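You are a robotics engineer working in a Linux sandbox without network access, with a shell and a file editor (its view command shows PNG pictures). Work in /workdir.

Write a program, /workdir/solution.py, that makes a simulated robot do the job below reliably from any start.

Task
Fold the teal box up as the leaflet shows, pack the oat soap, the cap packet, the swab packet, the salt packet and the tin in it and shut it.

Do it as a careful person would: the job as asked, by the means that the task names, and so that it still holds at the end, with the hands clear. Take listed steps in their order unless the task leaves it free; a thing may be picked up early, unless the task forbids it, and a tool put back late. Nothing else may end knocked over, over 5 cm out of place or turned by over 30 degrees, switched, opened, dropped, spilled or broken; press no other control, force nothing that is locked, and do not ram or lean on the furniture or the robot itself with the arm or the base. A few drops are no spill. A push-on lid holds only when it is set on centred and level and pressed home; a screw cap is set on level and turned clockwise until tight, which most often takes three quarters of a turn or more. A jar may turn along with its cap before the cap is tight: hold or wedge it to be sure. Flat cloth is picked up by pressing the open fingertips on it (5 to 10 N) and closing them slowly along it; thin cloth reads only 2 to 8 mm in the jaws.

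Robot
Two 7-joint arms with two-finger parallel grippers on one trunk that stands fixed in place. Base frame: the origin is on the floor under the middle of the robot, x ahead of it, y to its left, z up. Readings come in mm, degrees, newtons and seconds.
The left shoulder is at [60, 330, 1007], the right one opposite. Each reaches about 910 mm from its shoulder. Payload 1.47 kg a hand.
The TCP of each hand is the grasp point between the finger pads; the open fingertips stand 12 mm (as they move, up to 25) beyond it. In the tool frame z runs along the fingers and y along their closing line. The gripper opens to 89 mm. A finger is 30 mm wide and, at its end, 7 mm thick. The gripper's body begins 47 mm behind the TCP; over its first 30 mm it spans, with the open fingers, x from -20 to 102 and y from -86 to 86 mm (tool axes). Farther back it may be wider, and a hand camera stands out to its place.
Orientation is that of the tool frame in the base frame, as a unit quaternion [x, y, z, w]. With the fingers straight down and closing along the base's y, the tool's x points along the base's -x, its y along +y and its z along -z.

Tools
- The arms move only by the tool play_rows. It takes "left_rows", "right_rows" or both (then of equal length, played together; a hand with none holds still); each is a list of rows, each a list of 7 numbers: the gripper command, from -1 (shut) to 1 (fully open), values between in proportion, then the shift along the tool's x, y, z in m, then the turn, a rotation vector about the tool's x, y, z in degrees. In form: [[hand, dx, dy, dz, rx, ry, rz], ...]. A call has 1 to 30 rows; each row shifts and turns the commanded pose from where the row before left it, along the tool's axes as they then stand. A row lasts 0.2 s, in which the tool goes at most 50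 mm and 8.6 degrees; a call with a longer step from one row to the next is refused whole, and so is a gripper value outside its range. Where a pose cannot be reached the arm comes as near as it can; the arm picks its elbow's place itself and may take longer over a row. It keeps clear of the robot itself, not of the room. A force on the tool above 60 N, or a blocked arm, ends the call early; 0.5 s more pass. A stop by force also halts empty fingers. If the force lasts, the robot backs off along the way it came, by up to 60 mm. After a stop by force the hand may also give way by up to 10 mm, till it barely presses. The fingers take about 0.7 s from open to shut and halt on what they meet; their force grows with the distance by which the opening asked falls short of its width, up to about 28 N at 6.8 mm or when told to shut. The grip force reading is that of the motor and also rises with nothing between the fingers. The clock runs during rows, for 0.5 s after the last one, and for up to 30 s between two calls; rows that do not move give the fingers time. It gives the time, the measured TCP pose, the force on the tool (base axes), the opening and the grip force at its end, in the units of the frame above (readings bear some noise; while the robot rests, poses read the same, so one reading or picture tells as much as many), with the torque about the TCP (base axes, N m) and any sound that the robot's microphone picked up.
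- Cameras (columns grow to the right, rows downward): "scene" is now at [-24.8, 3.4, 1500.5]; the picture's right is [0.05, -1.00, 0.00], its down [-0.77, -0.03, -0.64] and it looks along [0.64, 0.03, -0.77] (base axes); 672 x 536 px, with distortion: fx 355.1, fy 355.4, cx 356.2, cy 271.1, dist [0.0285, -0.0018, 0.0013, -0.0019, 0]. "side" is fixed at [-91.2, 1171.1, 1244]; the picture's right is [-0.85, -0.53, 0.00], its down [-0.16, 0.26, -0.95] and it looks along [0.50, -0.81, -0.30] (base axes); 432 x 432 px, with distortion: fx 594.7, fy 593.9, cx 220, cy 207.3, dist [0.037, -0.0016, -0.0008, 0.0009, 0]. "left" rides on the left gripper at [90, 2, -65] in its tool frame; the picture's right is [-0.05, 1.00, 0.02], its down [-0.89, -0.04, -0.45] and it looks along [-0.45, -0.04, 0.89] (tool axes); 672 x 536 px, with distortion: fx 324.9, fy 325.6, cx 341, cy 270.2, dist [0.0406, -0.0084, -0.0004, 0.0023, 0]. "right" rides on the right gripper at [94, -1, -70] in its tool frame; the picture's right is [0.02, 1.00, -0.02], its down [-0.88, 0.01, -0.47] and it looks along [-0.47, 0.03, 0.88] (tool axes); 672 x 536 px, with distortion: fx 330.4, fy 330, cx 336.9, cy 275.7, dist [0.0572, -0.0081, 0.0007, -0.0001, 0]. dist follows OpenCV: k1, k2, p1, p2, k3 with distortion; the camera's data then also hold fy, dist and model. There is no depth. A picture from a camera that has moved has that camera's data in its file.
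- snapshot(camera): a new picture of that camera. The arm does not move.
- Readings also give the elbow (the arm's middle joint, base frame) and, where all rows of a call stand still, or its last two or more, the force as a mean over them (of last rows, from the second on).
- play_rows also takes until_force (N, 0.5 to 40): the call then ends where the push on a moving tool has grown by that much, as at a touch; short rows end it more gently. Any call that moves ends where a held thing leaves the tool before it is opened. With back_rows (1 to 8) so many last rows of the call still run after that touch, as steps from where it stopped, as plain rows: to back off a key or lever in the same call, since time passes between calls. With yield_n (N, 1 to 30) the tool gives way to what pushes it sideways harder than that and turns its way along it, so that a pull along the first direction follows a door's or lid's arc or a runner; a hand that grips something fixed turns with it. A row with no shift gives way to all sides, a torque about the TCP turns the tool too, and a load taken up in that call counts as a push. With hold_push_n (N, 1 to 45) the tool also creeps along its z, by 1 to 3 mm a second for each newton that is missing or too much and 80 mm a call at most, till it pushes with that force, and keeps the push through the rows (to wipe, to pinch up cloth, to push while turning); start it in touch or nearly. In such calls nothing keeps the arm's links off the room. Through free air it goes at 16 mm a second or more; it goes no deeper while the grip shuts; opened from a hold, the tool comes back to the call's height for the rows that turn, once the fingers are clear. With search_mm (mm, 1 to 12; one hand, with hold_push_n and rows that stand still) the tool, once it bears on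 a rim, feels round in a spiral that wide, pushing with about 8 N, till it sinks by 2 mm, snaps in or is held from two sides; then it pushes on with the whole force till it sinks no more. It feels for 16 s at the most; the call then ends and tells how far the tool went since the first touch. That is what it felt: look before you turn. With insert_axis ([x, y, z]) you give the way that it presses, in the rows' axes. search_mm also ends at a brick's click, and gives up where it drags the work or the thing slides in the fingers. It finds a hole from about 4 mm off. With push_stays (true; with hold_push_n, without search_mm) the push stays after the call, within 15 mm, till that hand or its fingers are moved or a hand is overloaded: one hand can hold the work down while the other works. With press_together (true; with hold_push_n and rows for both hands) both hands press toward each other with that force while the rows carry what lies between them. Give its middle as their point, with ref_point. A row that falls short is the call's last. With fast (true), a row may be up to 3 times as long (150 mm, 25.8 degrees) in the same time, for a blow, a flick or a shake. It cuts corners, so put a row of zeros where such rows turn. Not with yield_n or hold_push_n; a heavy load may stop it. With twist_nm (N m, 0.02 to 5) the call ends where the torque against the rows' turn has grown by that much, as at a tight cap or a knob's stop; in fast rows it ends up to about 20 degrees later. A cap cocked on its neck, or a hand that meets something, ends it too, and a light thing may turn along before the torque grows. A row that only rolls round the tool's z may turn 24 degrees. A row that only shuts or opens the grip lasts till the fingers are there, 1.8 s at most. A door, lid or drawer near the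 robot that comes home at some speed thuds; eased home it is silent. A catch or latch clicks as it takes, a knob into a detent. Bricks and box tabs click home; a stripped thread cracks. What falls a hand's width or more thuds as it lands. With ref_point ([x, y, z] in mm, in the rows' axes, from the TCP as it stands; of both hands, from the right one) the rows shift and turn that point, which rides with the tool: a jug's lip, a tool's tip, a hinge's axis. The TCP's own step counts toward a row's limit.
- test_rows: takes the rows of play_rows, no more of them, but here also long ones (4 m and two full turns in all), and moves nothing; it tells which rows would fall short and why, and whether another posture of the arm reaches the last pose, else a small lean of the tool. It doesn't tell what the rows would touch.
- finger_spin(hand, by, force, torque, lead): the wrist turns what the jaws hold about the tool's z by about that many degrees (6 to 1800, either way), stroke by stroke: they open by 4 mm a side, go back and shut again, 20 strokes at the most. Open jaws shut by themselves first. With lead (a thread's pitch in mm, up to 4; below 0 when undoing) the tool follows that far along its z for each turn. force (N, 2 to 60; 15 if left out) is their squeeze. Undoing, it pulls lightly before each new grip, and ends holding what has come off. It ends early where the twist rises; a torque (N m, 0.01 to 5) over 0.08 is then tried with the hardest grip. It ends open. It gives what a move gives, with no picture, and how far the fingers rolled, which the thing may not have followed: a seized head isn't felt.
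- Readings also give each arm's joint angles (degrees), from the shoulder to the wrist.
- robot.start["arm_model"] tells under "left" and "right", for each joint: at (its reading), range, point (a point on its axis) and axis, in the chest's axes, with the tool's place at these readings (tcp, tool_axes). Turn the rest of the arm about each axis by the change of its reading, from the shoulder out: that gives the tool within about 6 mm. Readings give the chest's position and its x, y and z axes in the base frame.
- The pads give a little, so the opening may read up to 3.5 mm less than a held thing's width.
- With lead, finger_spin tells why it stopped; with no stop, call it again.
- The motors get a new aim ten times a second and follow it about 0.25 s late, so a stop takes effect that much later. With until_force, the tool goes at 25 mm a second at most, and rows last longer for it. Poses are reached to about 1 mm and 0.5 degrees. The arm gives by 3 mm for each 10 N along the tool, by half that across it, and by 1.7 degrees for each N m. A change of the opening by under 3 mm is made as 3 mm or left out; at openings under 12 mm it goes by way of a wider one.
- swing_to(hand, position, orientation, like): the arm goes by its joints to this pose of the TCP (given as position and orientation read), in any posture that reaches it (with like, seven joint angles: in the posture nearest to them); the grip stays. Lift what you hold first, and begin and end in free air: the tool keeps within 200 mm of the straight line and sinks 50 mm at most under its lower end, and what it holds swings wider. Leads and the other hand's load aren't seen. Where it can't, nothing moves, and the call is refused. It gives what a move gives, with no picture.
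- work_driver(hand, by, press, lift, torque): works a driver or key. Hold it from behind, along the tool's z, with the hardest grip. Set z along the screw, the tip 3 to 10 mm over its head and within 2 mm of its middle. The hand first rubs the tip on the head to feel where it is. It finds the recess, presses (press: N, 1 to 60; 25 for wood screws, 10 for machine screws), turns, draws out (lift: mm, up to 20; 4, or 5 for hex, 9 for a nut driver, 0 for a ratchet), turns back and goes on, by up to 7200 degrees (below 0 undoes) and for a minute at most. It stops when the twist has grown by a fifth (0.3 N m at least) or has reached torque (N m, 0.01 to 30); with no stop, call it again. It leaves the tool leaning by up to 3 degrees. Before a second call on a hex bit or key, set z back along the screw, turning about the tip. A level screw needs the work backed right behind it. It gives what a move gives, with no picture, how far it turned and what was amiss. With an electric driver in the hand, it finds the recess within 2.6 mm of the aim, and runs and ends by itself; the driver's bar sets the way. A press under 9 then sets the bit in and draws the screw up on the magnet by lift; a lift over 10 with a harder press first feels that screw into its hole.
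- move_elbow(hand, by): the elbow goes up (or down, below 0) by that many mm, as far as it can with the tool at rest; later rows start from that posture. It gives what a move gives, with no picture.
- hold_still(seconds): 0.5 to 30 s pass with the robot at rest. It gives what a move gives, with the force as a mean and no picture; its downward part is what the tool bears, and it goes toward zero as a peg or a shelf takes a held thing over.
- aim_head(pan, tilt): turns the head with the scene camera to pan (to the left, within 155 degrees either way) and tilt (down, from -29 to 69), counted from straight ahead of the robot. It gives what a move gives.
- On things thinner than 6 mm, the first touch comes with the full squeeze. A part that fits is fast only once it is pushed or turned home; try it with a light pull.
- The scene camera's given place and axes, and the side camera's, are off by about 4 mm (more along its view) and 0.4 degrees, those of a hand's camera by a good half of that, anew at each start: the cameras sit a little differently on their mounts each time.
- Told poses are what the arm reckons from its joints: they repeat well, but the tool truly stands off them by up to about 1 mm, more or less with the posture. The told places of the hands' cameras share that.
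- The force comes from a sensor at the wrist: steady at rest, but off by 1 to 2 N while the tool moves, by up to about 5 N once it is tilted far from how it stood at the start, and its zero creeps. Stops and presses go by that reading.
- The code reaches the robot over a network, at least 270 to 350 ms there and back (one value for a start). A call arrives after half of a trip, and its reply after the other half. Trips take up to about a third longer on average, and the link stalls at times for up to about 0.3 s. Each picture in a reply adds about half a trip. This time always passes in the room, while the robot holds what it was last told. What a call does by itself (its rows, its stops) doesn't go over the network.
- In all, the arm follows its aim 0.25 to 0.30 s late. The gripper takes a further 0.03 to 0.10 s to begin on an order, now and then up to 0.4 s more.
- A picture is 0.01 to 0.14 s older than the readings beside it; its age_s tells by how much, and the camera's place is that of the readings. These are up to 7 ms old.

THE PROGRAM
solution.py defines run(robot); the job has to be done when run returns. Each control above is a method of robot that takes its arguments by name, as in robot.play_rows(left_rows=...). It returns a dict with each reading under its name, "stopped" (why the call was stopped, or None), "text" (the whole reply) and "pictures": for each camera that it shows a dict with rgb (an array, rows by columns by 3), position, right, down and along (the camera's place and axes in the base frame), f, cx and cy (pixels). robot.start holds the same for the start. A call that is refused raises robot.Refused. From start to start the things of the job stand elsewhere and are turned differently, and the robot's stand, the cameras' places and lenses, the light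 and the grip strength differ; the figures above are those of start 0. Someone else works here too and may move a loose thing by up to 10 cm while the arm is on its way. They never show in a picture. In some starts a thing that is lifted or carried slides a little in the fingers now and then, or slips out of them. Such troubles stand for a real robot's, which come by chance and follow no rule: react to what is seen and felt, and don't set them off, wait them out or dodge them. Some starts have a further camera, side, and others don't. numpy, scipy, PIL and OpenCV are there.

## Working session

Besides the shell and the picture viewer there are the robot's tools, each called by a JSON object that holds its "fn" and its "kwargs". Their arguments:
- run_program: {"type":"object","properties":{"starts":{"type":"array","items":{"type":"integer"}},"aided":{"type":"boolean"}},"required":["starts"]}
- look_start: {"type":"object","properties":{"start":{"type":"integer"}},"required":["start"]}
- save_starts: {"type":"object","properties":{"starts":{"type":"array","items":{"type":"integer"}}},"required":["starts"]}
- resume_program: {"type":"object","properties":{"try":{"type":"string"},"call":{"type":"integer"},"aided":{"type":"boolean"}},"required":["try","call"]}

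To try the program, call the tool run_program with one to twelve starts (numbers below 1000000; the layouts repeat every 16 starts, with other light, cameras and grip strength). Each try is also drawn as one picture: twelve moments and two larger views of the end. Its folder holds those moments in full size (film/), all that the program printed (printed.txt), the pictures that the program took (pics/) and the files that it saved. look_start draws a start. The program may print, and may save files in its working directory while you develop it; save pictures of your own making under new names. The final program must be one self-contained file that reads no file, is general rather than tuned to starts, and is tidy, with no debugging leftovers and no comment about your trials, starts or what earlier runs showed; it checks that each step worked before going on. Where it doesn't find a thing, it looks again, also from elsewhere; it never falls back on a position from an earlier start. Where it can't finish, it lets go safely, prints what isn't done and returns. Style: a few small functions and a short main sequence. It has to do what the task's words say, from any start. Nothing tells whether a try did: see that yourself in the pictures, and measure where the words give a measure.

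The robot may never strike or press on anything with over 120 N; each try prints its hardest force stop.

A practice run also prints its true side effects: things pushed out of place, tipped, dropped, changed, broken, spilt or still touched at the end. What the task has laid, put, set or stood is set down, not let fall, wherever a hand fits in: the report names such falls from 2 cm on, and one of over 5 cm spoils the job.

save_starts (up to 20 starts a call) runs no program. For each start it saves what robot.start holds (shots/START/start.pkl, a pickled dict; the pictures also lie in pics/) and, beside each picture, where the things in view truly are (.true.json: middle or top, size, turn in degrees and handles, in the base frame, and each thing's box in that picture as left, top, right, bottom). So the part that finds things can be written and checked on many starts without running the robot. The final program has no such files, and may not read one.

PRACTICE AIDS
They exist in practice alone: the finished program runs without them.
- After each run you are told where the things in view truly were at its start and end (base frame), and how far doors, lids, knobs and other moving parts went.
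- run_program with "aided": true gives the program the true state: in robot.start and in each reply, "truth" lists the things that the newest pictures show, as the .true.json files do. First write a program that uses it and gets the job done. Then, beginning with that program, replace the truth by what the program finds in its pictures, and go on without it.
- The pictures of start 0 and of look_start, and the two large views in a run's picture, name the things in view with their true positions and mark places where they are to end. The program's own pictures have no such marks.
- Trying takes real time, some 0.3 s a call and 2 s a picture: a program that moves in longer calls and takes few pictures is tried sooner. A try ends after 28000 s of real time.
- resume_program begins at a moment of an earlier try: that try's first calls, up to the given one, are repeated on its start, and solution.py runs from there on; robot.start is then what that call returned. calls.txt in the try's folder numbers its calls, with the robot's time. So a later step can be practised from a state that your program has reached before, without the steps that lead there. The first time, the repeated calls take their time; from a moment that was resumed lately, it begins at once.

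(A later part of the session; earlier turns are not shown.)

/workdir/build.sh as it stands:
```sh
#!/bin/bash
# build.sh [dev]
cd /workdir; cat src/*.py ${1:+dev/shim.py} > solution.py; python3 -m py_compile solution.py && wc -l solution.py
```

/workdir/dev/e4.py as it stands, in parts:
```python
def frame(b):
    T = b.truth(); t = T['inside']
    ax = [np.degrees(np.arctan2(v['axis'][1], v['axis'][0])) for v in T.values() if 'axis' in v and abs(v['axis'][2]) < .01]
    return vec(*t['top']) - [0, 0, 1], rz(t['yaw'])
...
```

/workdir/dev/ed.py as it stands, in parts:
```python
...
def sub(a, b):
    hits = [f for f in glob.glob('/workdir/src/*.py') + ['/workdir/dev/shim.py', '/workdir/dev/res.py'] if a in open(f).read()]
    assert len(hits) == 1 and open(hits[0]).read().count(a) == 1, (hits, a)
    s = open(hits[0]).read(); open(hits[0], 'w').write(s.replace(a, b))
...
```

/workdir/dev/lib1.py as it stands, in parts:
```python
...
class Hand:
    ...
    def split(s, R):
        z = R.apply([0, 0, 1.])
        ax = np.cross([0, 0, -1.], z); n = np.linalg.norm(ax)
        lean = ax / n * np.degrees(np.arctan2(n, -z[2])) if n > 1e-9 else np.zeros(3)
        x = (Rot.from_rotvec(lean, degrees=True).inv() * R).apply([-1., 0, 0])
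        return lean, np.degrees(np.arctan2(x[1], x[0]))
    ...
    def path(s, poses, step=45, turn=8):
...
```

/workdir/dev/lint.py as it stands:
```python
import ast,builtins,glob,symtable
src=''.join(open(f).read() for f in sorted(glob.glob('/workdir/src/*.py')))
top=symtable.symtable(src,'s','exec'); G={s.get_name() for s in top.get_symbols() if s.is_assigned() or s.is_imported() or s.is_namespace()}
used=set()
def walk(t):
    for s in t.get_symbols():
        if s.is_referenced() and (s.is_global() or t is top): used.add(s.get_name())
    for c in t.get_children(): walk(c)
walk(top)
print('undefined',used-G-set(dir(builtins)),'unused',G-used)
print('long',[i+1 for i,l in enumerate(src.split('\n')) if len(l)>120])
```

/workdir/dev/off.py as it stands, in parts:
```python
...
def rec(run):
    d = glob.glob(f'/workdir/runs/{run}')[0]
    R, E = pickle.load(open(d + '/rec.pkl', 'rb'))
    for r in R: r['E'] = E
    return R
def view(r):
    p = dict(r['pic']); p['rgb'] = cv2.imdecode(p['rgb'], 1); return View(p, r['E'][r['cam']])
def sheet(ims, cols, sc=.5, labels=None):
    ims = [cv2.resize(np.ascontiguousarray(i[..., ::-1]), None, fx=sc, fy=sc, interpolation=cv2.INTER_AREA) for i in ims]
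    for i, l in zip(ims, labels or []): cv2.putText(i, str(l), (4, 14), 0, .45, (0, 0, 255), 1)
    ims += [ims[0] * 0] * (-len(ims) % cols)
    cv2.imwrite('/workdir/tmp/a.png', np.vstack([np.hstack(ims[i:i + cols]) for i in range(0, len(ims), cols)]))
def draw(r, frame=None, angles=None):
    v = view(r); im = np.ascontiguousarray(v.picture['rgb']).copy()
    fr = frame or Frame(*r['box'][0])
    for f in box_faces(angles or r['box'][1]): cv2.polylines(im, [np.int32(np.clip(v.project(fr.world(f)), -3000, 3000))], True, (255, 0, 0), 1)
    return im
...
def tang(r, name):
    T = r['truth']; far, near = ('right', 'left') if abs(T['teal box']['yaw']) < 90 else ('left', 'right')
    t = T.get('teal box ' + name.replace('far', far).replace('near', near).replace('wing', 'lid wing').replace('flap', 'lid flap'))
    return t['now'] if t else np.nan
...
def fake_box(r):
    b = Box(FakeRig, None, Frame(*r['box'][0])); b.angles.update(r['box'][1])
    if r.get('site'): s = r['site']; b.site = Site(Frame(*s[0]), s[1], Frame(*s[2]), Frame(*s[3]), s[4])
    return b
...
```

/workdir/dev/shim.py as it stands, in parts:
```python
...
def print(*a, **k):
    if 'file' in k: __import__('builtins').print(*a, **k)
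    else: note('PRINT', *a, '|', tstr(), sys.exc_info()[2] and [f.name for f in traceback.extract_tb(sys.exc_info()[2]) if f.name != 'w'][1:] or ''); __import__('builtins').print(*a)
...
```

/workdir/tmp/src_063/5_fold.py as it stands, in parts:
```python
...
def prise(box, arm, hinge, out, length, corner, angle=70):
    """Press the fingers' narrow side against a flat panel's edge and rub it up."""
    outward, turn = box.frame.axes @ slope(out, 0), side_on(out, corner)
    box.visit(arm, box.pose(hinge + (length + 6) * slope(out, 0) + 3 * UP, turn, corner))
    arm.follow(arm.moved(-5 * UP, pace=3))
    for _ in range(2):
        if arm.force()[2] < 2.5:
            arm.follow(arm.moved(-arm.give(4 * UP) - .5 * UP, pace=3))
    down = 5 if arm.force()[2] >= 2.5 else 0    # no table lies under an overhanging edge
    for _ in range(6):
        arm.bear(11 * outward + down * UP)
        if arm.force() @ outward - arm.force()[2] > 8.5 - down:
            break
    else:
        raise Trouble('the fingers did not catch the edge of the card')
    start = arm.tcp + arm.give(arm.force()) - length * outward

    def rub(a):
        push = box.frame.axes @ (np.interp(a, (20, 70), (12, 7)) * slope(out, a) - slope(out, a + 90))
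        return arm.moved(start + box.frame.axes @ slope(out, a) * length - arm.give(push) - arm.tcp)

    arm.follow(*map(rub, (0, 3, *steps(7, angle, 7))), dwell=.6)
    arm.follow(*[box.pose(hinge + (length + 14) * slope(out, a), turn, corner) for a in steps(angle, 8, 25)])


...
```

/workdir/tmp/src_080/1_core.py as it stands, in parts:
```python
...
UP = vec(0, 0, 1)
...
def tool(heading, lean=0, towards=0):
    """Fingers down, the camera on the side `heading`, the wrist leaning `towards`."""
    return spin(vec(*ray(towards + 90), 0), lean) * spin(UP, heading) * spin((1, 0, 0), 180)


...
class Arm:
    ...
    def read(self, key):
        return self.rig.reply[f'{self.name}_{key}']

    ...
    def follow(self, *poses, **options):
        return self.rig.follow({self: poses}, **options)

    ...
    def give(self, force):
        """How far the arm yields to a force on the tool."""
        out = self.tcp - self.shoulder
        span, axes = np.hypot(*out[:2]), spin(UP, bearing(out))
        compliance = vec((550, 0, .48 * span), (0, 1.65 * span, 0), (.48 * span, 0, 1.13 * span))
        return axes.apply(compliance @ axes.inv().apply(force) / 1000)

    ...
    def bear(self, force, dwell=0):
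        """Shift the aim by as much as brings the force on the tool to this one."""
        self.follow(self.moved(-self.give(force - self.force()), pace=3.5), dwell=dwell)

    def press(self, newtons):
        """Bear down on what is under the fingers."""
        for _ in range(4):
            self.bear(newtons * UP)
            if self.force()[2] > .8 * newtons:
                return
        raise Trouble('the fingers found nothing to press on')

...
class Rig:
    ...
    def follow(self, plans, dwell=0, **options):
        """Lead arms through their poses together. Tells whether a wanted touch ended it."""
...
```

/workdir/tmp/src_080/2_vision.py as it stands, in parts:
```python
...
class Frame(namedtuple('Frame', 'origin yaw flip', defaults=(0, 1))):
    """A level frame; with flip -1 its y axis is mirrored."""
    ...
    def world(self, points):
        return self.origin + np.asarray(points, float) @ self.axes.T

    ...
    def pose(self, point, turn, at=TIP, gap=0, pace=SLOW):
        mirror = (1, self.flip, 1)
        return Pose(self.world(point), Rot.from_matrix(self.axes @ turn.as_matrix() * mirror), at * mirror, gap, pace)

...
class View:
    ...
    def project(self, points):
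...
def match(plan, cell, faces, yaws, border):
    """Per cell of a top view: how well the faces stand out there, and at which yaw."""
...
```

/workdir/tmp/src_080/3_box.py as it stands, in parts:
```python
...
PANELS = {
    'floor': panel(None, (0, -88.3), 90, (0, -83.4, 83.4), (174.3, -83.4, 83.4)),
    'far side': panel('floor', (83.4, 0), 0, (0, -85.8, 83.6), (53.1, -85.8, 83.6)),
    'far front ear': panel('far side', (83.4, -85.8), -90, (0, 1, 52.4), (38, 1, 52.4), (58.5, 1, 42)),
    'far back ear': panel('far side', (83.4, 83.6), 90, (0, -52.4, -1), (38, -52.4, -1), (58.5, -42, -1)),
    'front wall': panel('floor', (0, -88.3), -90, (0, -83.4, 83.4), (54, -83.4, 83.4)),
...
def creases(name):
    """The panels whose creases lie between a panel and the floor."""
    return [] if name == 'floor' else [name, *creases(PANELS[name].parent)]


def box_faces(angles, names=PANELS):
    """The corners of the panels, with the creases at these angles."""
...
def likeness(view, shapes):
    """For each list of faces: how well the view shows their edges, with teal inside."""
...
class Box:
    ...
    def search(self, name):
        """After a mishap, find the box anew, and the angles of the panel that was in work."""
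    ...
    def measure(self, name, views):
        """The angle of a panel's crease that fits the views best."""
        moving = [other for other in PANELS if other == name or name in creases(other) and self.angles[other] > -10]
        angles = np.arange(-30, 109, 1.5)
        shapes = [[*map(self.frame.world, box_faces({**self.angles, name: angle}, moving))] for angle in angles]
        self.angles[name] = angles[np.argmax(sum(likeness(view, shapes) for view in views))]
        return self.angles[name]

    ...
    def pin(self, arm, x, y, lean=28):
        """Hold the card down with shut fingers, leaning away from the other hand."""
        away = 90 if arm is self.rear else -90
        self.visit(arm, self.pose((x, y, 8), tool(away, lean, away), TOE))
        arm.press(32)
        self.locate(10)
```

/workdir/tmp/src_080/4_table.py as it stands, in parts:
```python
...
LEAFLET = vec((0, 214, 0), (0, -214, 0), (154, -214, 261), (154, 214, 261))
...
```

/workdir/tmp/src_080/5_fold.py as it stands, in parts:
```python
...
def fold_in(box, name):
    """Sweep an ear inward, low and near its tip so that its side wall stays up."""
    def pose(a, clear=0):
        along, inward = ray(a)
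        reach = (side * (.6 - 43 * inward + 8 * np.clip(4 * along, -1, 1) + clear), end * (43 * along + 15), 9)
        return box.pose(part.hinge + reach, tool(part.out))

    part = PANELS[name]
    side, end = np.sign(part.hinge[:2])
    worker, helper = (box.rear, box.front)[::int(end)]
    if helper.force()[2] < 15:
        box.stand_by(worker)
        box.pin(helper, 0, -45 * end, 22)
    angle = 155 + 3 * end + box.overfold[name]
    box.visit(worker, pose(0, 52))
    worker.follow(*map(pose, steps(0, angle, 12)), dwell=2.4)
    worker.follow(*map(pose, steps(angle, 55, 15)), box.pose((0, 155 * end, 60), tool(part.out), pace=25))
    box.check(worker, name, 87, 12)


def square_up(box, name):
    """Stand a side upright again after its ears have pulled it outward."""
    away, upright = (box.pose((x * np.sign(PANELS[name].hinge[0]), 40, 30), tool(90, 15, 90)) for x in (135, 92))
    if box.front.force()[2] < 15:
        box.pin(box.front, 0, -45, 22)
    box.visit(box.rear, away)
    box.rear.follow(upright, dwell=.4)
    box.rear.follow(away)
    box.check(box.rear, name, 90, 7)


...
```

```bash
cd /workdir && grep -l "PRINT.*blocked" runs/07[0-9]_start*/log.txt runs/08*_start*/log.txt; for d in runs/07[168]_start* runs/080_start*; do grep -h -m3 "press/bear" $d/detail.txt | sed -n 2p | sed "s#^#$(basename $d) #" | cut -c1-125; done; grep -h "PRINT A" runs/07[168]_start*/log.txt runs/080_start*/log.txt | sed 's/.*went wrong: //; s/|.*\[/[/; s/row [0-9]*//; s/; the commanded.*one//' | sort | uniq -c | sort -rn
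```

```text
runs/080_start241/log.txt
071_start193 74 t159 press/bear L [49. 42.2 8. ] F[ 1.5 -0.3 28.5] g0 q[32, 68, 5, 52, 36, 43, 82]  (array([-0.5,  1.5, -1.1]
071_start198 160 t350 press/bear R [50.7 42.6 7.8] F[-1.9 -0.5 25.8] g0 q[25, 28, 20, 124, 51, 14, 84] fS=90 fFE=-22 fBE=-22 
071_start199 119 t270 press/bear L [51.3 42.1 7. ] F[ 0. -1.3 30.7] g0 q[6, 41, 5, 96, 37, 45, 67]  (array([-0.1,  0.5, -0. ]
071_start202 118 t267 press/bear L [52. 42. 8.1] F[ 0.5 -1. 30.3] g0 q[13, 52, 26, 91, -44, 14, -161]  (array([-0.3,  0.7, -0
071_start205 133 t298 press/bear L [-54. 42.5 7.3] F[-2.4 2.2 35.4] g0 q[17, 12, 28, 145, 94, 9, 55]  (array([-0.2,  1. , -0.
071_start207 91 t196 press/bear L [52.1 43.6 7.3] F[-2. 0.9 31.6] g0 q[15, 37, 15, 110, 39, 11, 106]  (array([ 0.5,  1.2, -0.
076_start208 129 t254 press/bear L [48.7 43.7 7.4] F[-1.1 0.5 30.7] g0 q[6, 32, 18, 117, 47, 14, 91]  (array([ 0.3, -0.6,  0.
076_start210 161 t330 press/bear L [-53.5 44.6 7.3] F[-0.9 1. 31.3] g0 q[6, 28, 38, 136, 42, -10, 113]  (array([ 0.,  0., -0.
076_start211 119 t255 press/bear L [49. 41.3 7. ] F[-2.9 0.4 31.4] g0 q[21, 34, 13, 107, 34, 38, 72]  (array([ 1.1,  0.5, -0.
076_start212 117 t253 press/bear L [47.8 44.4 7.9] F[-0.2 -0.4 29.1] g0 q[32, 53, 3, 79, 36, 32, 103]  (array([-0.6,  1.6, -0
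076_start213 154 t319 press/bear L [48.7 40.9 6.7] F[-0.6 0.3 30. ] g0 q[18, 35, 5, 104, 37, 46, 63]  (array([ 0.3,  0.9, -0.
076_start214 107 t236 press/bear R [-52.9 45.3 7.3] F[ 1.7 -0.7 31.7] g0 q[164, -45, -119, 132, -106, 24, -110]  (array([-0.9
076_start216 91 t197 press/bear L [49.4 43.6 7.3] F[-0.8 0.2 29.5] g0 q[20, 40, 11, 103, 41, 21, 96]  (array([ 0. ,  0.4, -0.
076_start217 130 t286 press/bear L [49.3 41.6 6.4] F[-1. -0.9 31.4] g0 q[25, 37, 4, 100, 34, 50, 60]  (array([-1.7,  0.2, -0.
076_start219 129 t273 press/bear L [46.9 44.1 7.9] F[ 2.9 -1.5 28.2] g0 q[28, 66, 3, 53, 33, 50, 87]  (array([-1. ,  1.1, -0.
076_start220 117 t248 press/bear L [49.1 41.9 6.3] F[-1.4 -1.7 30.5] g0 q[10, 22, 19, 130, 52, 22, 70]  (array([ 0.9, -0.2, -
076_start222 120 t276 press/bear L [48.1 43.1 7.6] F[-0.5 -0.1 28.5] g0 q[26, 43, 8, 96, 39, 29, 91]  (array([-0.8, -0.4, -0.
078_start212 117 t250 press/bear L [50.9 43.7 7.7] F[-1. 0.9 30.2] g0 q[32, 54, 4, 78, 35, 32, 104]  (array([-1. ,  1.6, -0.2
078_start217 165 t341 press/bear R [ 51.5 -45.7 6.9] F[-1. -1.7 33.7] g0 q[22, 14, 10, 140, 90, 9, 66]  (array([-1.2, -0.3, -
078_start220 240 t425 press/bear L [49.5 43.7 6.4] F[-1.4 -0.2 32.4] g0 q[10, 22, 19, 130, 52, 22, 70]  (array([ 0.6, -0. ,  
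078_start226 157 t306 press/bear R [-55.7 -40.6 6.4] F[ 0.5 1.6 29.3] g0 q[18, 30, 0, 113, 38, 50, 48]  (array([ 0.2, -0.1, -
078_start230 105 t228 press/bear L [-55.2 -40.6 7.3] F[-1.4 3.1 31.6] g0 q[13, 15, 0, 137, 39, 45, 39]  (array([-0.3,  0.1,  
078_start233 164 t335 press/bear R [ 51.3 -44.6 7.5] F[-1.4 -0.9 32.1] g0 q[22, 13, 10, 140, 90, 9, 66]  (array([ 0.5,  0.3, 
080_start212 117 t261 press/bear L [50.2 43.5 7.5] F[-0. -0.3 28.3] g0 q[32, 53, 4, 78, 35, 32, 104]  (array([ 0.5,  1.8, -0.
080_start230 105 t234 press/bear L [-54.7 -40.7 7.2] F[-1.6 2.9 31.7] g0 q[13, 15, 1, 137, 40, 44, 39]  (array([-0.3,  0.1,  
080_start241 73 t162 press/bear L [45.4 43.9 9.5] F[-1.9 -1.6 1.7] g0 q[32, 67, 4, 54, 37, 43, 81]  (array([-0.6,  0.8, -0.8]
080_start243 118 t266 press/bear L [49.4 42.5 6.6] F[-2.9 -0. 33. ] g0 q[20, 35, 13, 107, 34, 38, 73]  (array([-0.7,  1. , -0
080_start245 159 t342 press/bear L [48.6 42.1 6.6] F[-0.4 -1. 30.7] g0 q[16, 35, 6, 104, 36, 45, 63]  (array([ 0.1,  0. , -0.
080_start247 119 t267 press/bear L [49.2 42. 8.2] F[ 0.7 -0.9 28.9] g0 q[6, 41, 5, 97, 37, 44, 67]  (array([0.7, 0.2, 1.3]), 
080_start250 154 t340 press/bear L [51.2 44.9 7.6] F[-0.2 -1.5 28.1] g0 q[13, 52, 26, 92, -43, 14, -163]  (array([ 0.9,  1.1,
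080_start253 133 t305 press/bear L [-56.6 44.4 7.5] F[-1.4 0.5 33.5] g0 q[16, 12, 28, 145, 95, 10, 53]  (array([-0.5,  0.4, -
      5 the tin has moved. ['clear_away', 'move_thing', 'move_thing', 'pick_up']
      5 the salt packet is nowhere to be seen. ['pack', 'find_thing']
      5 the lid sprang open again. ['shut']
      5 stopped in  (right hand): the held thing left the tool. ['pack', 'move_thing', 'move_thing', 'carry', 'follow', 'follow']
      5 a pose is out of reach. ['withdraw', 'rise', 'follow', 'follow']
      4 the far side sprang back too far. ['square_up', 'check']
      4 the box is not as expected. ['pack', 'shift_thing', '<lambda>', 'in_slot', 'locate']
      4 a pose is out of reach. ['resume', 'search', 'withdraw', 'rise', 'follow', 'follow']
      3 the near front ear sprang back too far. ['fold_in', 'check']
      2 the flap sprang back too far. ['fold_up', 'check']
      2 the fingers met something on their way. ['pack', 'shift_thing', 'pick_up', 'feel_to']
      2 the fingers did not catch the edge of the card. ['fold_up', 'prise', 'catch_edge']
      2 stopped in  (right hand): the held thing left the tool. ['roll_over', 'follow', 'follow']
      2 stopped in  (left hand): the held thing left the tool. ['pack', 'shift_thing', 'carry', 'follow', 'follow']
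      2 stopped in  (left hand): the held thing left the tool. ['pack', 'move_thing', 'move_thing', 'carry', 'follow', 'follow']
      1 the salt packet has moved. ['clear_away', 'move_thing', 'move_thing', 'pick_up']
      1 the oat soap has moved. ['clear_away', 'move_thing', 'move_thing', 'pick_up']
      1 the near side sprang back too far. ['fold_up', 'check']
      1 the jaws missed the tin. ['clear_away', 'move_thing', 'move_thing', 'pick_up']
      1 the jaws missed the salt packet. ['clear_away', 'move_thing', 'move_thing', 'pick_up']
      1 the jaws missed the oat soap. ['pack', 'move_thing', 'move_thing', 'pick_up']
      1 the jaws missed the cap packet. ['pack', 'move_thing', 'move_thing', 'pick_up']
      1 the jaws missed the cap packet. ['clear_away', 'move_thing', 'move_thing', 'pick_up']
      1 the fingers met something on their way. ['fold_up', 'pin', 'visit', 'feel_to']
      1 the fingers met something on their way. ['clear_away', 'move_thing', 'move_thing', 'pick_up', 'feel_to']
      1 the fingers found nothing to press on. ['shut', 'hold_ridge', 'press']
      1 the cap packet has moved. ['clear_away', 'move_thing', 'move_thing', 'pick_up']
      1 stopped in  (right hand): the held thing left the tool. ['clear_away', 'move_thing', 'move_thing', 'carry', 'follow', 'follow']
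      1 stopped in  (left hand): the arm was blocked. ['fold_up', 'pin', 'press', 'bear', 'follow', 'follow']
      1 a pose is out of reach. ['fold_up', 'prise', 'visit', 'follow', 'follow']
```

```bash
cd /workdir && cat dev/off.py | head -60; cat dev/ed.py; grep -l "near front ear sprang" runs/07[168]_start*/log.txt runs/080*/log.txt; ls data | head -30
```

```text
import glob, pickle, time, json, sys
for f in sorted(glob.glob('/workdir/src/*.py')): exec(compile(open(f).read(), f, 'exec'))
np.set_printoptions(suppress=True, precision=1, linewidth=200)
NAMES=('oat soap', 'cap packet', 'swab packet', 'salt packet', 'tin')
def survey(n):
    D = pickle.load(open(f'/workdir/data/s{n}.pkl', 'rb'))
    M = {c: np.zeros(7) for c in ('left', 'right', 'scene')}
    for d in D: d['view'] = View(d['pic'], M[d['cam']])
    return D, M, D[0]['truth']
def true_frame(T):
    ax=[]; 
    for k,t in T.items():
        if 'axis' in t: ax.append(nearest(bearing(t['axis']),T['teal box']['yaw'],90))
    P={'lid':(0,223.5),'lid flap':(0,329.9),'back wall':(0,113),'front wall':(0,-115.3),'wall top':(0,-144.7),'inner wall':(0,-173.3),'left side':(-110,-1.1),'right side':(110,-1.1)}
    A=np.array([P[k] for k in P if 'teal box '+k in T]); B=np.array([T['teal box '+k]['centre'][:2] for k in P if 'teal box '+k in T])
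    a=(A-A.mean(0))@[1,1j]; b=(B-B.mean(0))@[1,1j]; yaw=np.degrees(np.angle((b*a.conj()).sum()))
    o=B.mean(0)-spin(UP,yaw).apply([*A.mean(0),0])[:2]
    z=(T['teal box']['centre'][2]+sum(T['teal box']['foot_top_z']))/3
    return Frame(vec(*o,z),nearest(yaw,0,180),1 if abs(yaw)<90 else -1)

def calibrated(n):
    D,M,T=survey(n); C=pickle.load(open('/workdir/data/cal.pkl','rb'))
    for k in M: M[k][:]=C[n][1][k]
    return D,T,Frame(*C[n][0])

def rec(run):
    d = glob.glob(f'/workdir/runs/{run}')[0]
    R, E = pickle.load(open(d + '/rec.pkl', 'rb'))
    for r in R: r['E'] = E
    return R
def view(r):
    p = dict(r['pic']); p['rgb'] = cv2.imdecode(p['rgb'], 1); return View(p, r['E'][r['cam']])
def sheet(ims, cols, sc=.5, labels=None):
    ims = [cv2.resize(np.ascontiguousarray(i[..., ::-1]), None, fx=sc, fy=sc, interpolation=cv2.INTER_AREA) for i in ims]
    for i, l in zip(ims, labels or []): cv2.putText(i, str(l), (4, 14), 0, .45, (0, 0, 255), 1)
    ims += [ims[0] * 0] * (-len(ims) % cols)
    cv2.imwrite('/workdir/tmp/a.png', np.vstack([np.hstack(ims[i:i + cols]) for i in range(0, len(ims), cols)]))
def draw(r, frame=None, angles=None):
    v = view(r); im = np.ascontiguousarray(v.picture['rgb']).copy()
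    fr = frame or Frame(*r['box'][0])
    for f in box_faces(angles or r['box'][1]): cv2.polylines(im, [np.int32(np.clip(v.project(fr.world(f)), -3000, 3000))], True, (255, 0, 0), 1)
    return im
def show(run, ns, cols=3, sc=.6):
    R = [r for r in rec(run) if r['n'] in ns]
    sheet([draw(r) for r in R], cols, sc, [f"{r['n']} {r['cam']}" for r in R])
def tang(r, name):
    T = r['truth']; far, near = ('right', 'left') if abs(T['teal box']['yaw']) < 90 else ('left', 'right')
    t = T.get('teal box ' + name.replace('far', far).replace('near', near).replace('wing', 'lid wing').replace('flap', 'lid flap'))
    return t['now'] if t else np.nan
class FakeRig: arms = (0, 1)
def fake_box(r):
    b = Box(FakeRig, None, Frame(*r['box'][0])); b.angles.update(r['box'][1])
    if r.get('site'): s = r['site']; b.site = Site(Frame(*s[0]), s[1], Frame(*s[2]), Frame(*s[3]), s[4])
    return b
def terr(r, fr):
    t = r['truth']['teal box']; return np.r_[fr.local(vec(*t['centre']) + vec(*1.2 * ray(t['yaw'] + 90), 0))[:2], nearest(t['yaw'] - fr.yaw, 0, 180)]
import glob
def sub(a, b):
    hits = [f for f in glob.glob('/workdir/src/*.py') + ['/workdir/dev/shim.py', '/workdir/dev/res.py'] if a in open(f).read()]
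    assert len(hits) == 1 and open(hits[0]).read().count(a) == 1, (hits, a)
    s = open(hits[0]).read(); open(hits[0], 'w').write(s.replace(a, b))
def cut(a, z, b):
    f, = [f for f in glob.glob('/workdir/src/*.py') if a in open(f).read()]
    s = open(f).read(); i = s.index(a); j = s.index(z, i); open(f, 'w').write(s[:i] + b + s[j:])
runs/076_start212/log.txt
runs/078_start212/log.txt
runs/080_start212/log.txt
cal.pkl
s0.pkl
s1.pkl
s10.pkl
s11.pkl
s12.pkl
s13.pkl
s14.pkl
s15.pkl
s2.pkl
s3.pkl
s4.pkl
s5.pkl
s6.pkl
s7.pkl
s8.pkl
s9.pkl
site0.pkl
site1.pkl
site10.pkl
site11.pkl
site12.pkl
site13.pkl
site14.pkl
site15.pkl
site2.pkl
site3.pkl
site4.pkl
site5.pkl
site6.pkl
```

```bash
cd /workdir && cat > tmp/t.py <<'E'
exec(open('/workdir/dev/off.py').read())
R=rec('080_start212')
ns=[r['n'] for r in R if 205<r['n']<262 and 'check' in r['who']]
print(ns)
RR=[r for r in R if r['n'] in ns][:4]
sheet([view(r).picture['rgb'] for r in RR]+[draw(r,angles={**r['box'][1],'near front ear':92,'near side':85}) for r in RR[:2]],2,.75,[r['n'] for r in RR])
E
python3 tmp/t.py; grep -A14 '===== fold_in near front' runs/080_start212/log.txt | cut -c1-130
```

```text
[211, 213, 254, 256]
[203 t430] ===== fold_in near front ear
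[213 t460] measure near side 87.0 | fS=89 fFE=-18 fBE=-18 nS=85 nFE=92 nBE=-19
[213 t460] measure near front ear 31.5 | fS=89 fFE=-18 fBE=-18 nS=85 nFE=92 nBE=-19
[213 t460] PRINT A step went wrong: the near front ear sprang back too far. | fS=89 fFE=-18 fBE=-18 nS=85 nFE=92 nBE=-19 ['fold_in
[229 t489] locate 0.0 981 [-0.3  0.2] -0.8 err [ 0.3  1.  -0.4] 0.5 0
[229 t489] measure near side 88.5 | fS=88 fFE=-18 nFE=92
[229 t489] measure near front ear 91.5 | fS=88 fFE=-18 nFE=92
[232 t489] locate 0.0 966 [-0.3 -0.1] -0.0 err [ 0.6  1.  -0.4] 0.5 0
[239 t499] locate 0.0 962 [ 0.3 -0. ] 0.0 err [ 0.3  1.1 -0.4] 0.4 0
[247 t516] locate 0.0 622 [ 0.2 -0.9] 0.3 err [ 0.3  1.  -0.4] 0.2 0
[256 t539] measure near side 82.5 | fS=88 fFE=-18 fBE=-17 nS=80 nFE=92 nBE=-19
[256 t539] measure near front ear 93.0 | fS=88 fFE=-18 fBE=-17 nS=80 nFE=92 nBE=-19
[256 t539] ===== fold_in far front ear
[265 t563] measure far side 87.0 | fS=89 fFE=88 fBE=-17 nS=80 nFE=92 nBE=-19
[265 t563] measure far front ear 87.0 | fS=89 fFE=88 fBE=-17 nS=80 nFE=92 nBE=-19
```

View /workdir/tmp/a.png

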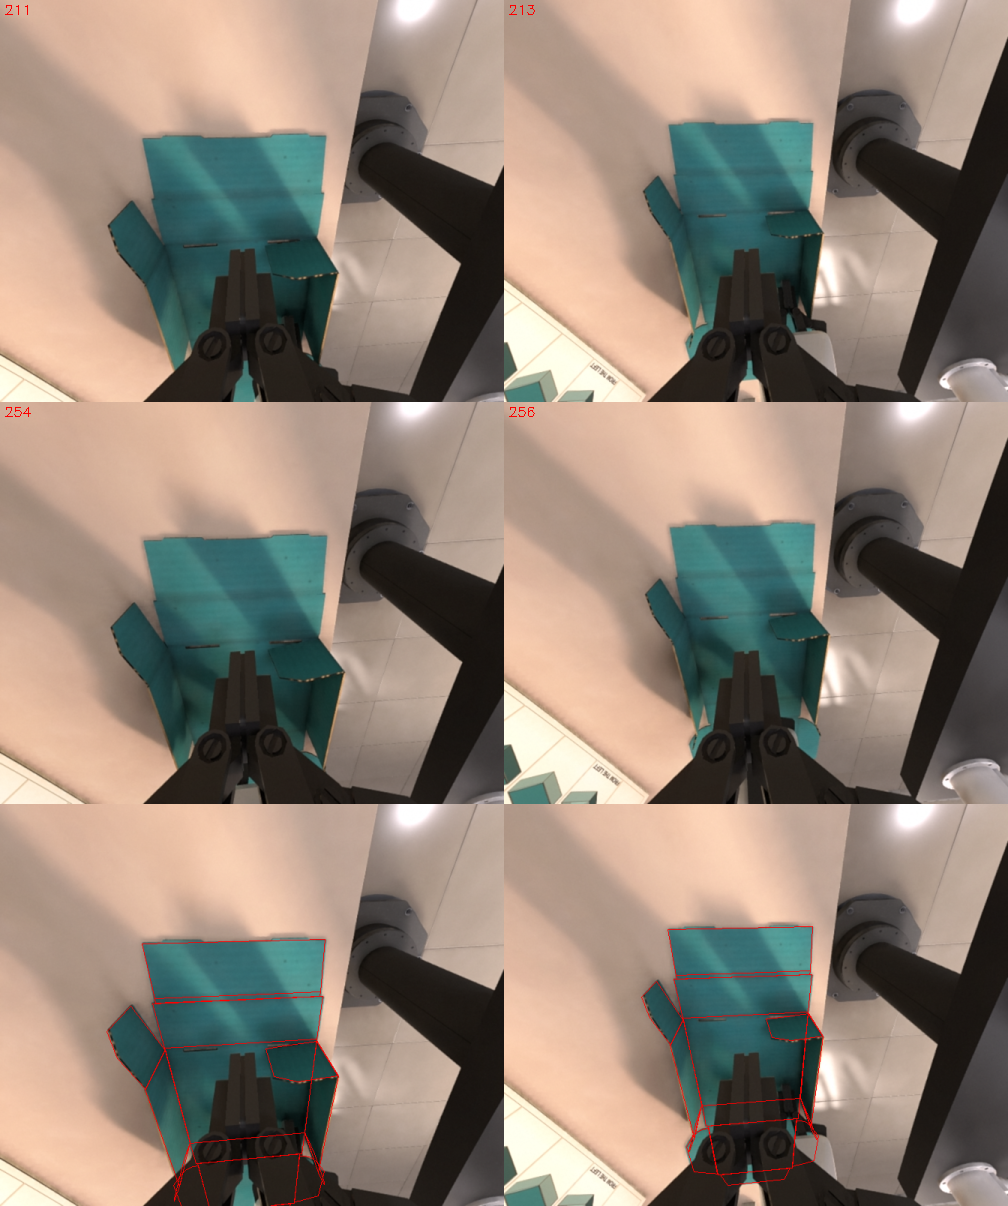

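```bash
cd /workdir && cat > tmp/t.py <<'E'
exec(open('/workdir/dev/off.py').read())
import re, os
from multiprocessing import Pool
cv2.setNumThreads(1)
def job(d):
    R=rec(os.path.basename(d)); by={r['n']:r for r in R}; out=[]
    lines=[(int(m[1]),m[2],float(m[3])) for m in re.finditer(r'\[(\d+) t\d+\] measure ([a-z ]+) (-?[\d.]+) ',open(d+'/log.txt').read())]
    for i,(n,name,val) in enumerate(lines):
        if 'ear' not in name or name.endswith('side') or name.endswith('wing') or 'check' not in by[n]['who']: continue
        r=by[n]; k=R.index(r) if False else [x['n'] for x in R].index(n)
        views=[view(R[k-1]),view(r)]; b=fake_box(r); b.angles[lines[i-1][1]]=lines[i-1][2]
        angles=np.arange(-30,109,1.5)
        shapes=[[*map(b.frame.world,box_faces({**b.angles,name:a},[name]))] for a in angles]
        s=[likeness(v,shapes) for v in views]; t=tang(r,name)
        out.append((os.path.basename(d),n,name,t,angles,s))
    return out
ds=sorted(glob.glob('/workdir/runs/07[168]_start*')+glob.glob('/workdir/runs/080_start*'))
with Pool(os.cpu_count()) as p: res=sum(p.map(job,ds),[])
rows=[]
for d,n,name,t,a,s in res:
    S=sum(s); good=S[abs(a-t)<7].max(); far=abs(a-t)>15; rows.append((good-S[far].max(),good,a[far][S[far].argmax()],t,d,n,name))
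for r in sorted(rows)[:14]: print([round(float(x),2) for x in r[:4]],*r[4:])
print(len(rows))
E
time python3 tmp/t.py; cat > tmp/t2.py <<'E'
exec(open('/workdir/dev/off.py').read())
import os
ims=[];lab=[]
ds={}
for d in sorted(glob.glob('/workdir/runs/07[168]_start*')+glob.glob('/workdir/runs/080_start*')): ds[int(d.split('start')[1])%16]=d
for k in sorted(ds):
    R=rec(os.path.basename(ds[k])); r=R[-1]; v=view(r); lf=Frame(*r['site'][2])
    c=np.float32(v.project(lf.world(LEAFLET)))
    H=cv2.getPerspectiveTransform(c,np.float32([[0,230],[320,230],[320,0],[0,0]]))
    ims.append(cv2.warpPerspective(np.ascontiguousarray(v.picture['rgb']),H,(320,230),flags=cv2.INTER_CUBIC)); lab.append(k)
sheet(ims,4,1,lab)
E
python3 tmp/t2.py
```

```text
[-0.15, 1.06, 28.5, 92.7] 078_start212 215 near front ear
[-0.09, 1.08, 30.0, 92.1] 076_start212 214 near front ear
[-0.05, 1.16, 31.5, 91.9] 080_start212 213 near front ear
[0.15, 0.98, 31.5, 97.9] 080_start253 231 near front ear
[0.24, 0.89, 30.0, 94.6] 078_start217 304 far back ear
[0.26, 1.1, 36.0, 96.9] 076_start214 236 near back ear
[0.27, 1.11, 31.5, 91.2] 071_start193 167 near front ear
[0.27, 1.05, 34.5, 94.4] 078_start217 295 near back ear
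[0.27, 1.02, 37.5, 89.4] 071_start205 256 near back ear
[0.27, 1.15, 37.5, 90.9] 071_start198 228 near back ear
[0.28, 1.12, 40.5, 91.4] 078_start230 226 near back ear
[0.29, 1.07, 36.0, 95.7] 076_start214 245 far back ear
[0.29, 1.17, 42.0, 89.8] 080_start230 227 near back ear
[0.31, 1.03, 28.5, 92.5] 080_start243 214 near front ear
123
real	0m16.440s
user	0m28.669s
sys	0m3.107s
```

View /workdir/tmp/a.png

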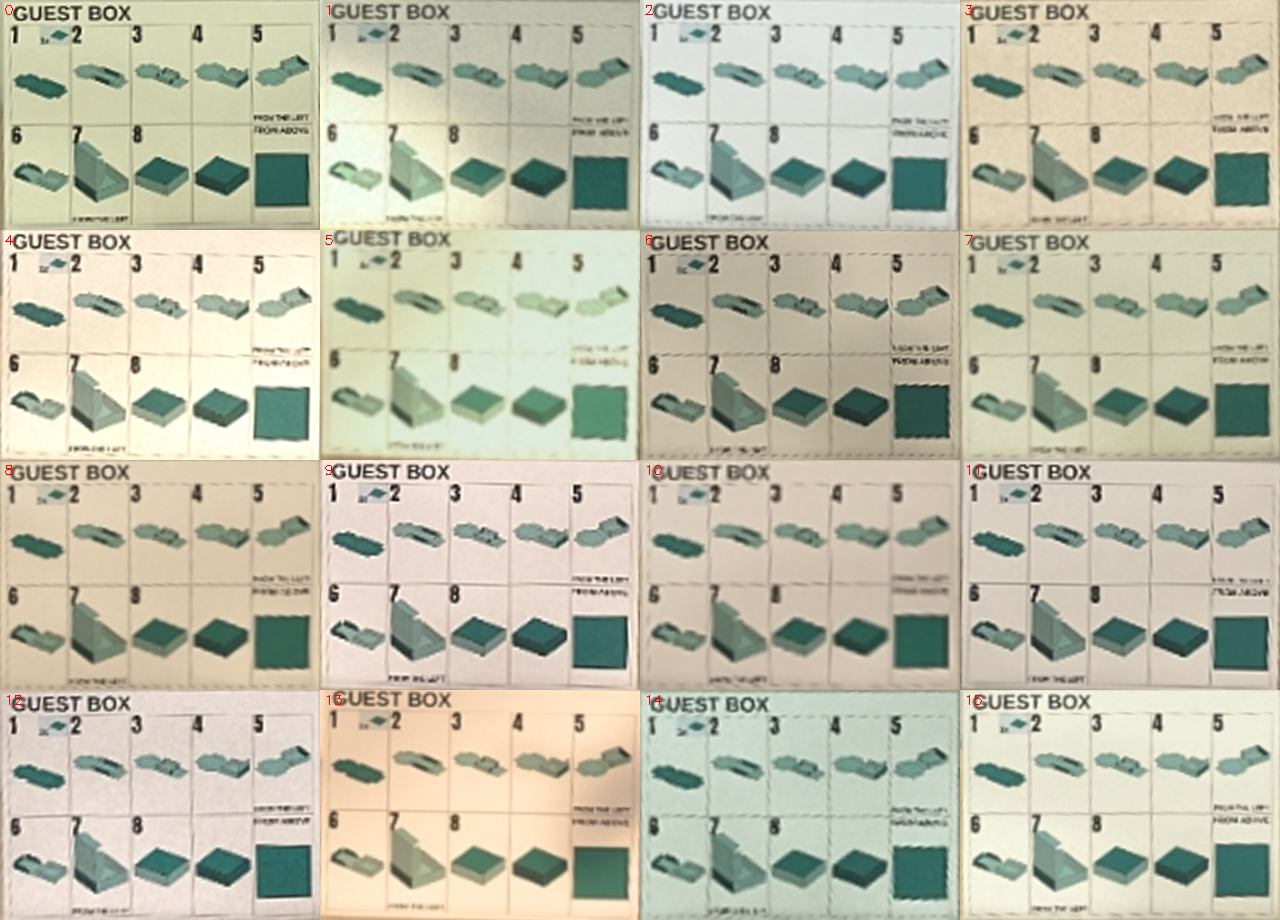

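```bash
cd /workdir; grep -B1 -E "PRINT.*(side sprang|flap sprang|did not catch|met something.*pin)" runs/07[168]_start*/log.txt runs/080*/log.txt | sed 's/runs\///; s/\/log.txt//; s/A step went wrong: //' | cut -c1-190
```

```text
071_start193-[211 t462] measure far side 76.5 | fS=89 fFE=83 fBE=94 nS=78 nFE=91 nBE=90
071_start193:[211 t462] PRINT the far side sprang back too far. | fS=89 fFE=83 fBE=94 nS=78 nFE=91 nBE=90 ['square_up', 'check']
--
071_start193-[251 t532] measure far side 76.5 | fS=89 fFE=83 fBE=94 nS=78 nFE=91 nBE=90
071_start193:[251 t532] PRINT the far side sprang back too far. | fS=89 fFE=83 fBE=94 nS=78 nFE=91 nBE=90 ['square_up', 'check']
--
071_start199-[326 t745] ===== fold_up far wing
071_start199:[333 t767] PRINT the fingers met something on their way. | fS=89 fFE=90 fBE=90 FW=90 WT=87 IW=92 nS=90 nFE=90 nBE=89 ['fold_up', 'pin', 'visit', 'feel_to']
--
071_start207-[229 t498] measure far side 76.5 | fS=88 fFE=91 fBE=90 nS=80 nFE=90 nBE=90
071_start207:[229 t498] PRINT the far side sprang back too far. | fS=88 fFE=91 fBE=90 nS=80 nFE=90 nBE=90 ['square_up', 'check']
--
071_start207-[462 t967] locate 0.0 617 [-0.7  0.7] -0.0 err [-0.3  3.8 -0.1] -0.3 0
071_start207:[479 t994] PRINT the fingers did not catch the edge of the card. | fS=89 fBE=89 fW=95 nS=90 nBE=90 nW=96 ['fold_up', 'prise', 'catch_edge']
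--
071_start207-[515 t1056] locate 0.04 484 [ 0.8 -1.6] 0.0 err [-1.   3.7 -0.1] 0.1 0
071_start207:[532 t1082] PRINT the fingers did not catch the edge of the card. | fS=89 fBE=89 fW=95 nS=90 nBE=90 nW=96 ['fold_up', 'prise', 'catch_edge']
--
076_start208-[157 t309] measure near side 1.5 | nS=8
076_start208:[157 t309] PRINT the near side sprang back too far. | nS=8 ['fold_up', 'check']
--
076_start212-[302 t632] measure far side 75.0 | fS=89 fFE=82 fBE=88 nS=82 nFE=92 nBE=97
076_start212:[302 t632] PRINT the far side sprang back too far. | fS=89 fFE=82 fBE=88 nS=82 nFE=92 nBE=97 ['square_up', 'check']
--
076_start220-[434 t911] measure flap -15.0 | fS=90 fBE=90 fW=94 nS=90 nBE=92 nW=95
076_start220:[434 t911] PRINT the flap sprang back too far. | fS=90 fBE=90 fW=94 nS=90 nBE=92 nW=95 ['fold_up', 'check']
--
078_start220-[555 t1085] measure flap -15.0 | fS=89 fBE=94 fW=94 nS=90 nBE=90 nW=95
078_start220:[555 t1085] PRINT the flap sprang back too far. | fS=89 fBE=94 fW=94 nS=90 nBE=90 nW=95 ['fold_up', 'check']
```

```bash
cd /workdir && cat > dev/margins.py <<'E'
exec(open('/workdir/dev/off.py').read())
import re, os
from multiprocessing import Pool
cv2.setNumThreads(1)
def job(d):
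    R=rec(os.path.basename(d)); by={r['n']:r for r in R}; out=[]; step=''; lines=[]
    for l in open(d+'/log.txt'):
        if m:=re.search(r'===== (\w+)',l): step=m[1]
        if m:=re.match(r'\[(\d+) t\d+\] measure ([a-z ]+) (-?[\d.]+) ',l): lines.append((int(m[1]),m[2],float(m[3]),step))
    for i,(n,name,val,step) in enumerate(lines):
        if n not in by or 'check' not in by[n]['who']: continue
        r=by[n]; k=[x['n'] for x in R].index(n)
        views=[view(R[k-1]),view(r)]; b=fake_box(r)
        if lines[i-1][0]==n: b.measure(lines[i-1][1],views)
        angles=np.arange(-30,109,1.5)
        moving = [other for other in PANELS if other == name or name in creases(other) and b.angles[other] > -10]
        shapes=[[*map(b.frame.world,box_faces({**b.angles,name:a},moving))] for a in angles]
        s=[likeness(v,shapes) for v in views]; t=tang(r,name)
        out.append((os.path.basename(d),n,step+' '+name,t,angles,s))
    return out
ds=sorted(sum([glob.glob(f'/workdir/runs/{p}_start*') for p in sys.argv[1:]],[]))
with Pool(os.cpu_count()) as p: res=sum(p.map(job,ds),[])
rows=[]
for d,n,name,t,a,s in res:
    S=sum(s); good=S[abs(a-t)<5].max(); far=abs(a-t)>9; rows.append((good-S[far].max(),good,a[far][S[far].argmax()],t,d,n,name))
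for r in sorted(rows)[:28]: print([round(float(x),2) for x in r[:4]],*r[4:])
print(len(rows))
E
python3 dev/margins.py 076 078 080;  cat > tmp/t.py <<'E'
exec(open('/workdir/dev/off.py').read())
R=rec('076_start212')
RR=[r for r in R if r['n'] in (300,302)]
sheet([view(r).picture['rgb'] for r in RR]+[draw(r,angles={**r['box'][1],'far side':89}) for r in RR[:2]],2,.75,[r['n'] for r in RR])
E
python3 tmp/t.py
```

```text
[-0.22, 0.64, -15.0, 0.1] 078_start220 555 fold_up flap
[-0.22, 0.71, -15.0, 0.1] 076_start220 434 fold_up flap
[-0.15, 1.06, 28.5, 92.7] 078_start212 215 fold_in near front ear
[-0.09, 1.08, 30.0, 92.1] 076_start212 214 fold_in near front ear
[-0.06, 0.88, 75.0, 88.7] 076_start212 302 square_up far side
[-0.05, 1.16, 31.5, 91.9] 080_start212 213 fold_in near front ear
[-0.05, 1.43, 105.0, 95.8] 080_start230 392 fold_up near wing
[-0.04, 1.33, 108.0, 87.6] 080_start253 222 fold_up near side
[-0.04, 1.46, 105.0, 88.1] 076_start222 148 fold_up near side
[-0.04, 1.45, 106.5, 96.5] 078_start230 393 fold_up near wing
[-0.03, 1.18, 108.0, 95.2] 078_start220 522 fold_up near wing
[-0.01, 1.33, 106.5, 88.0] 080_start245 185 fold_up near side
[0.01, 1.4, 105.0, 88.4] 078_start226 245 fold_up near side
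[0.02, 1.3, 106.5, 95.8] 080_start250 440 fold_up near wing
[0.02, 1.38, 108.0, 87.6] 076_start213 180 fold_up near side
[0.02, 0.96, 73.5, 89.6] 080_start212 301 square_up far side
[0.03, 1.49, 108.0, 93.9] 076_start208 479 fold_up near wing
[0.03, 1.38, 108.0, 88.6] 078_start233 195 fold_up near side
[0.03, 0.94, 78.0, 89.0] 078_start226 299 square_up far side
[0.03, 1.37, 106.5, 94.5] 076_start211 412 fold_up near wing
[0.03, 1.49, 106.5, 94.3] 076_start216 418 fold_up near wing
[0.04, 1.2, 108.0, 94.6] 076_start220 402 fold_up near wing
[0.04, 0.85, 76.5, 88.5] 078_start233 313 square_up far side
[0.04, 1.49, 108.0, 89.0] 080_start212 144 fold_up near side
[0.04, 1.38, 108.0, 94.8] 076_start210 455 fold_up near wing
[0.04, 1.39, 108.0, 95.1] 076_start214 406 fold_up near wing
[0.05, 1.42, 106.5, 94.2] 080_start245 443 fold_up near wing
[0.05, 1.09, 106.5, 95.6] 080_start247 366 fold_up far wing
442
```

View /workdir/tmp/a.png

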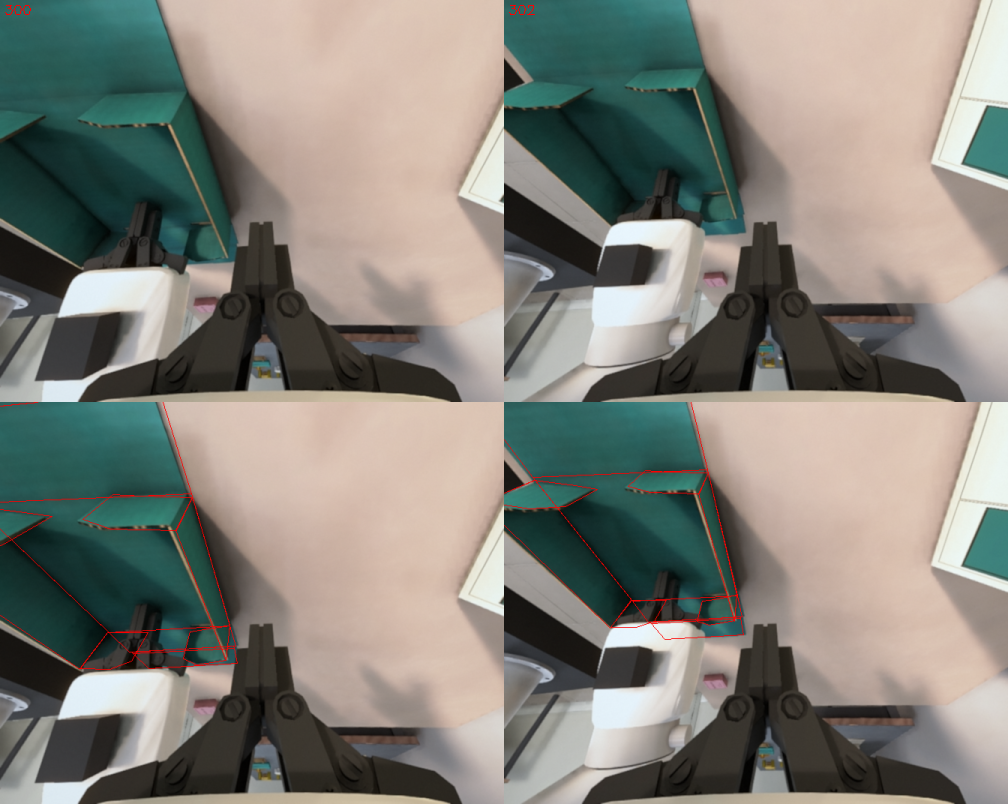

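```bash
cd /workdir && python3 - <<'E'
exec(open('/workdir/dev/ed.py').read())
sub("""        for _ in range(4):
            self.bear(newtons * UP)""","""        for _ in range(6):
            self.bear(newtons * UP)""")
sub("        arm.press(32)\n","        arm.press(min(32, 28 / np.linalg.norm(arm.give(UP))))    # a stretched arm bears less\n")
sub("""    away, upright = (box.pose((x * np.sign(PANELS[name].hinge[0]), 40, 30), tool(90, 15, 90)) for x in (135, 92))
""","""    side = np.sign(PANELS[name].hinge[0])
    away, upright, clear = (box.pose((x * side, 40, 30), tool(90, 15, 90)) for x in (135, 92, 101))
""")
sub("    box.rear.follow(away)\n","    box.rear.follow(clear)\n")
sub("""    part = PANELS[name]
    side, end = np.sign(part.hinge[:2])
""","""    if box.angles[name] > 80:    # a second look has found it in
        return
    part = PANELS[name]
    side, end = np.sign(part.hinge[:2])
""")
E
./build.sh dev; python3 dev/lint.py
```

```text
1444 solution.py
undefined set() unused {'mirrored', 'run'}
long []
```

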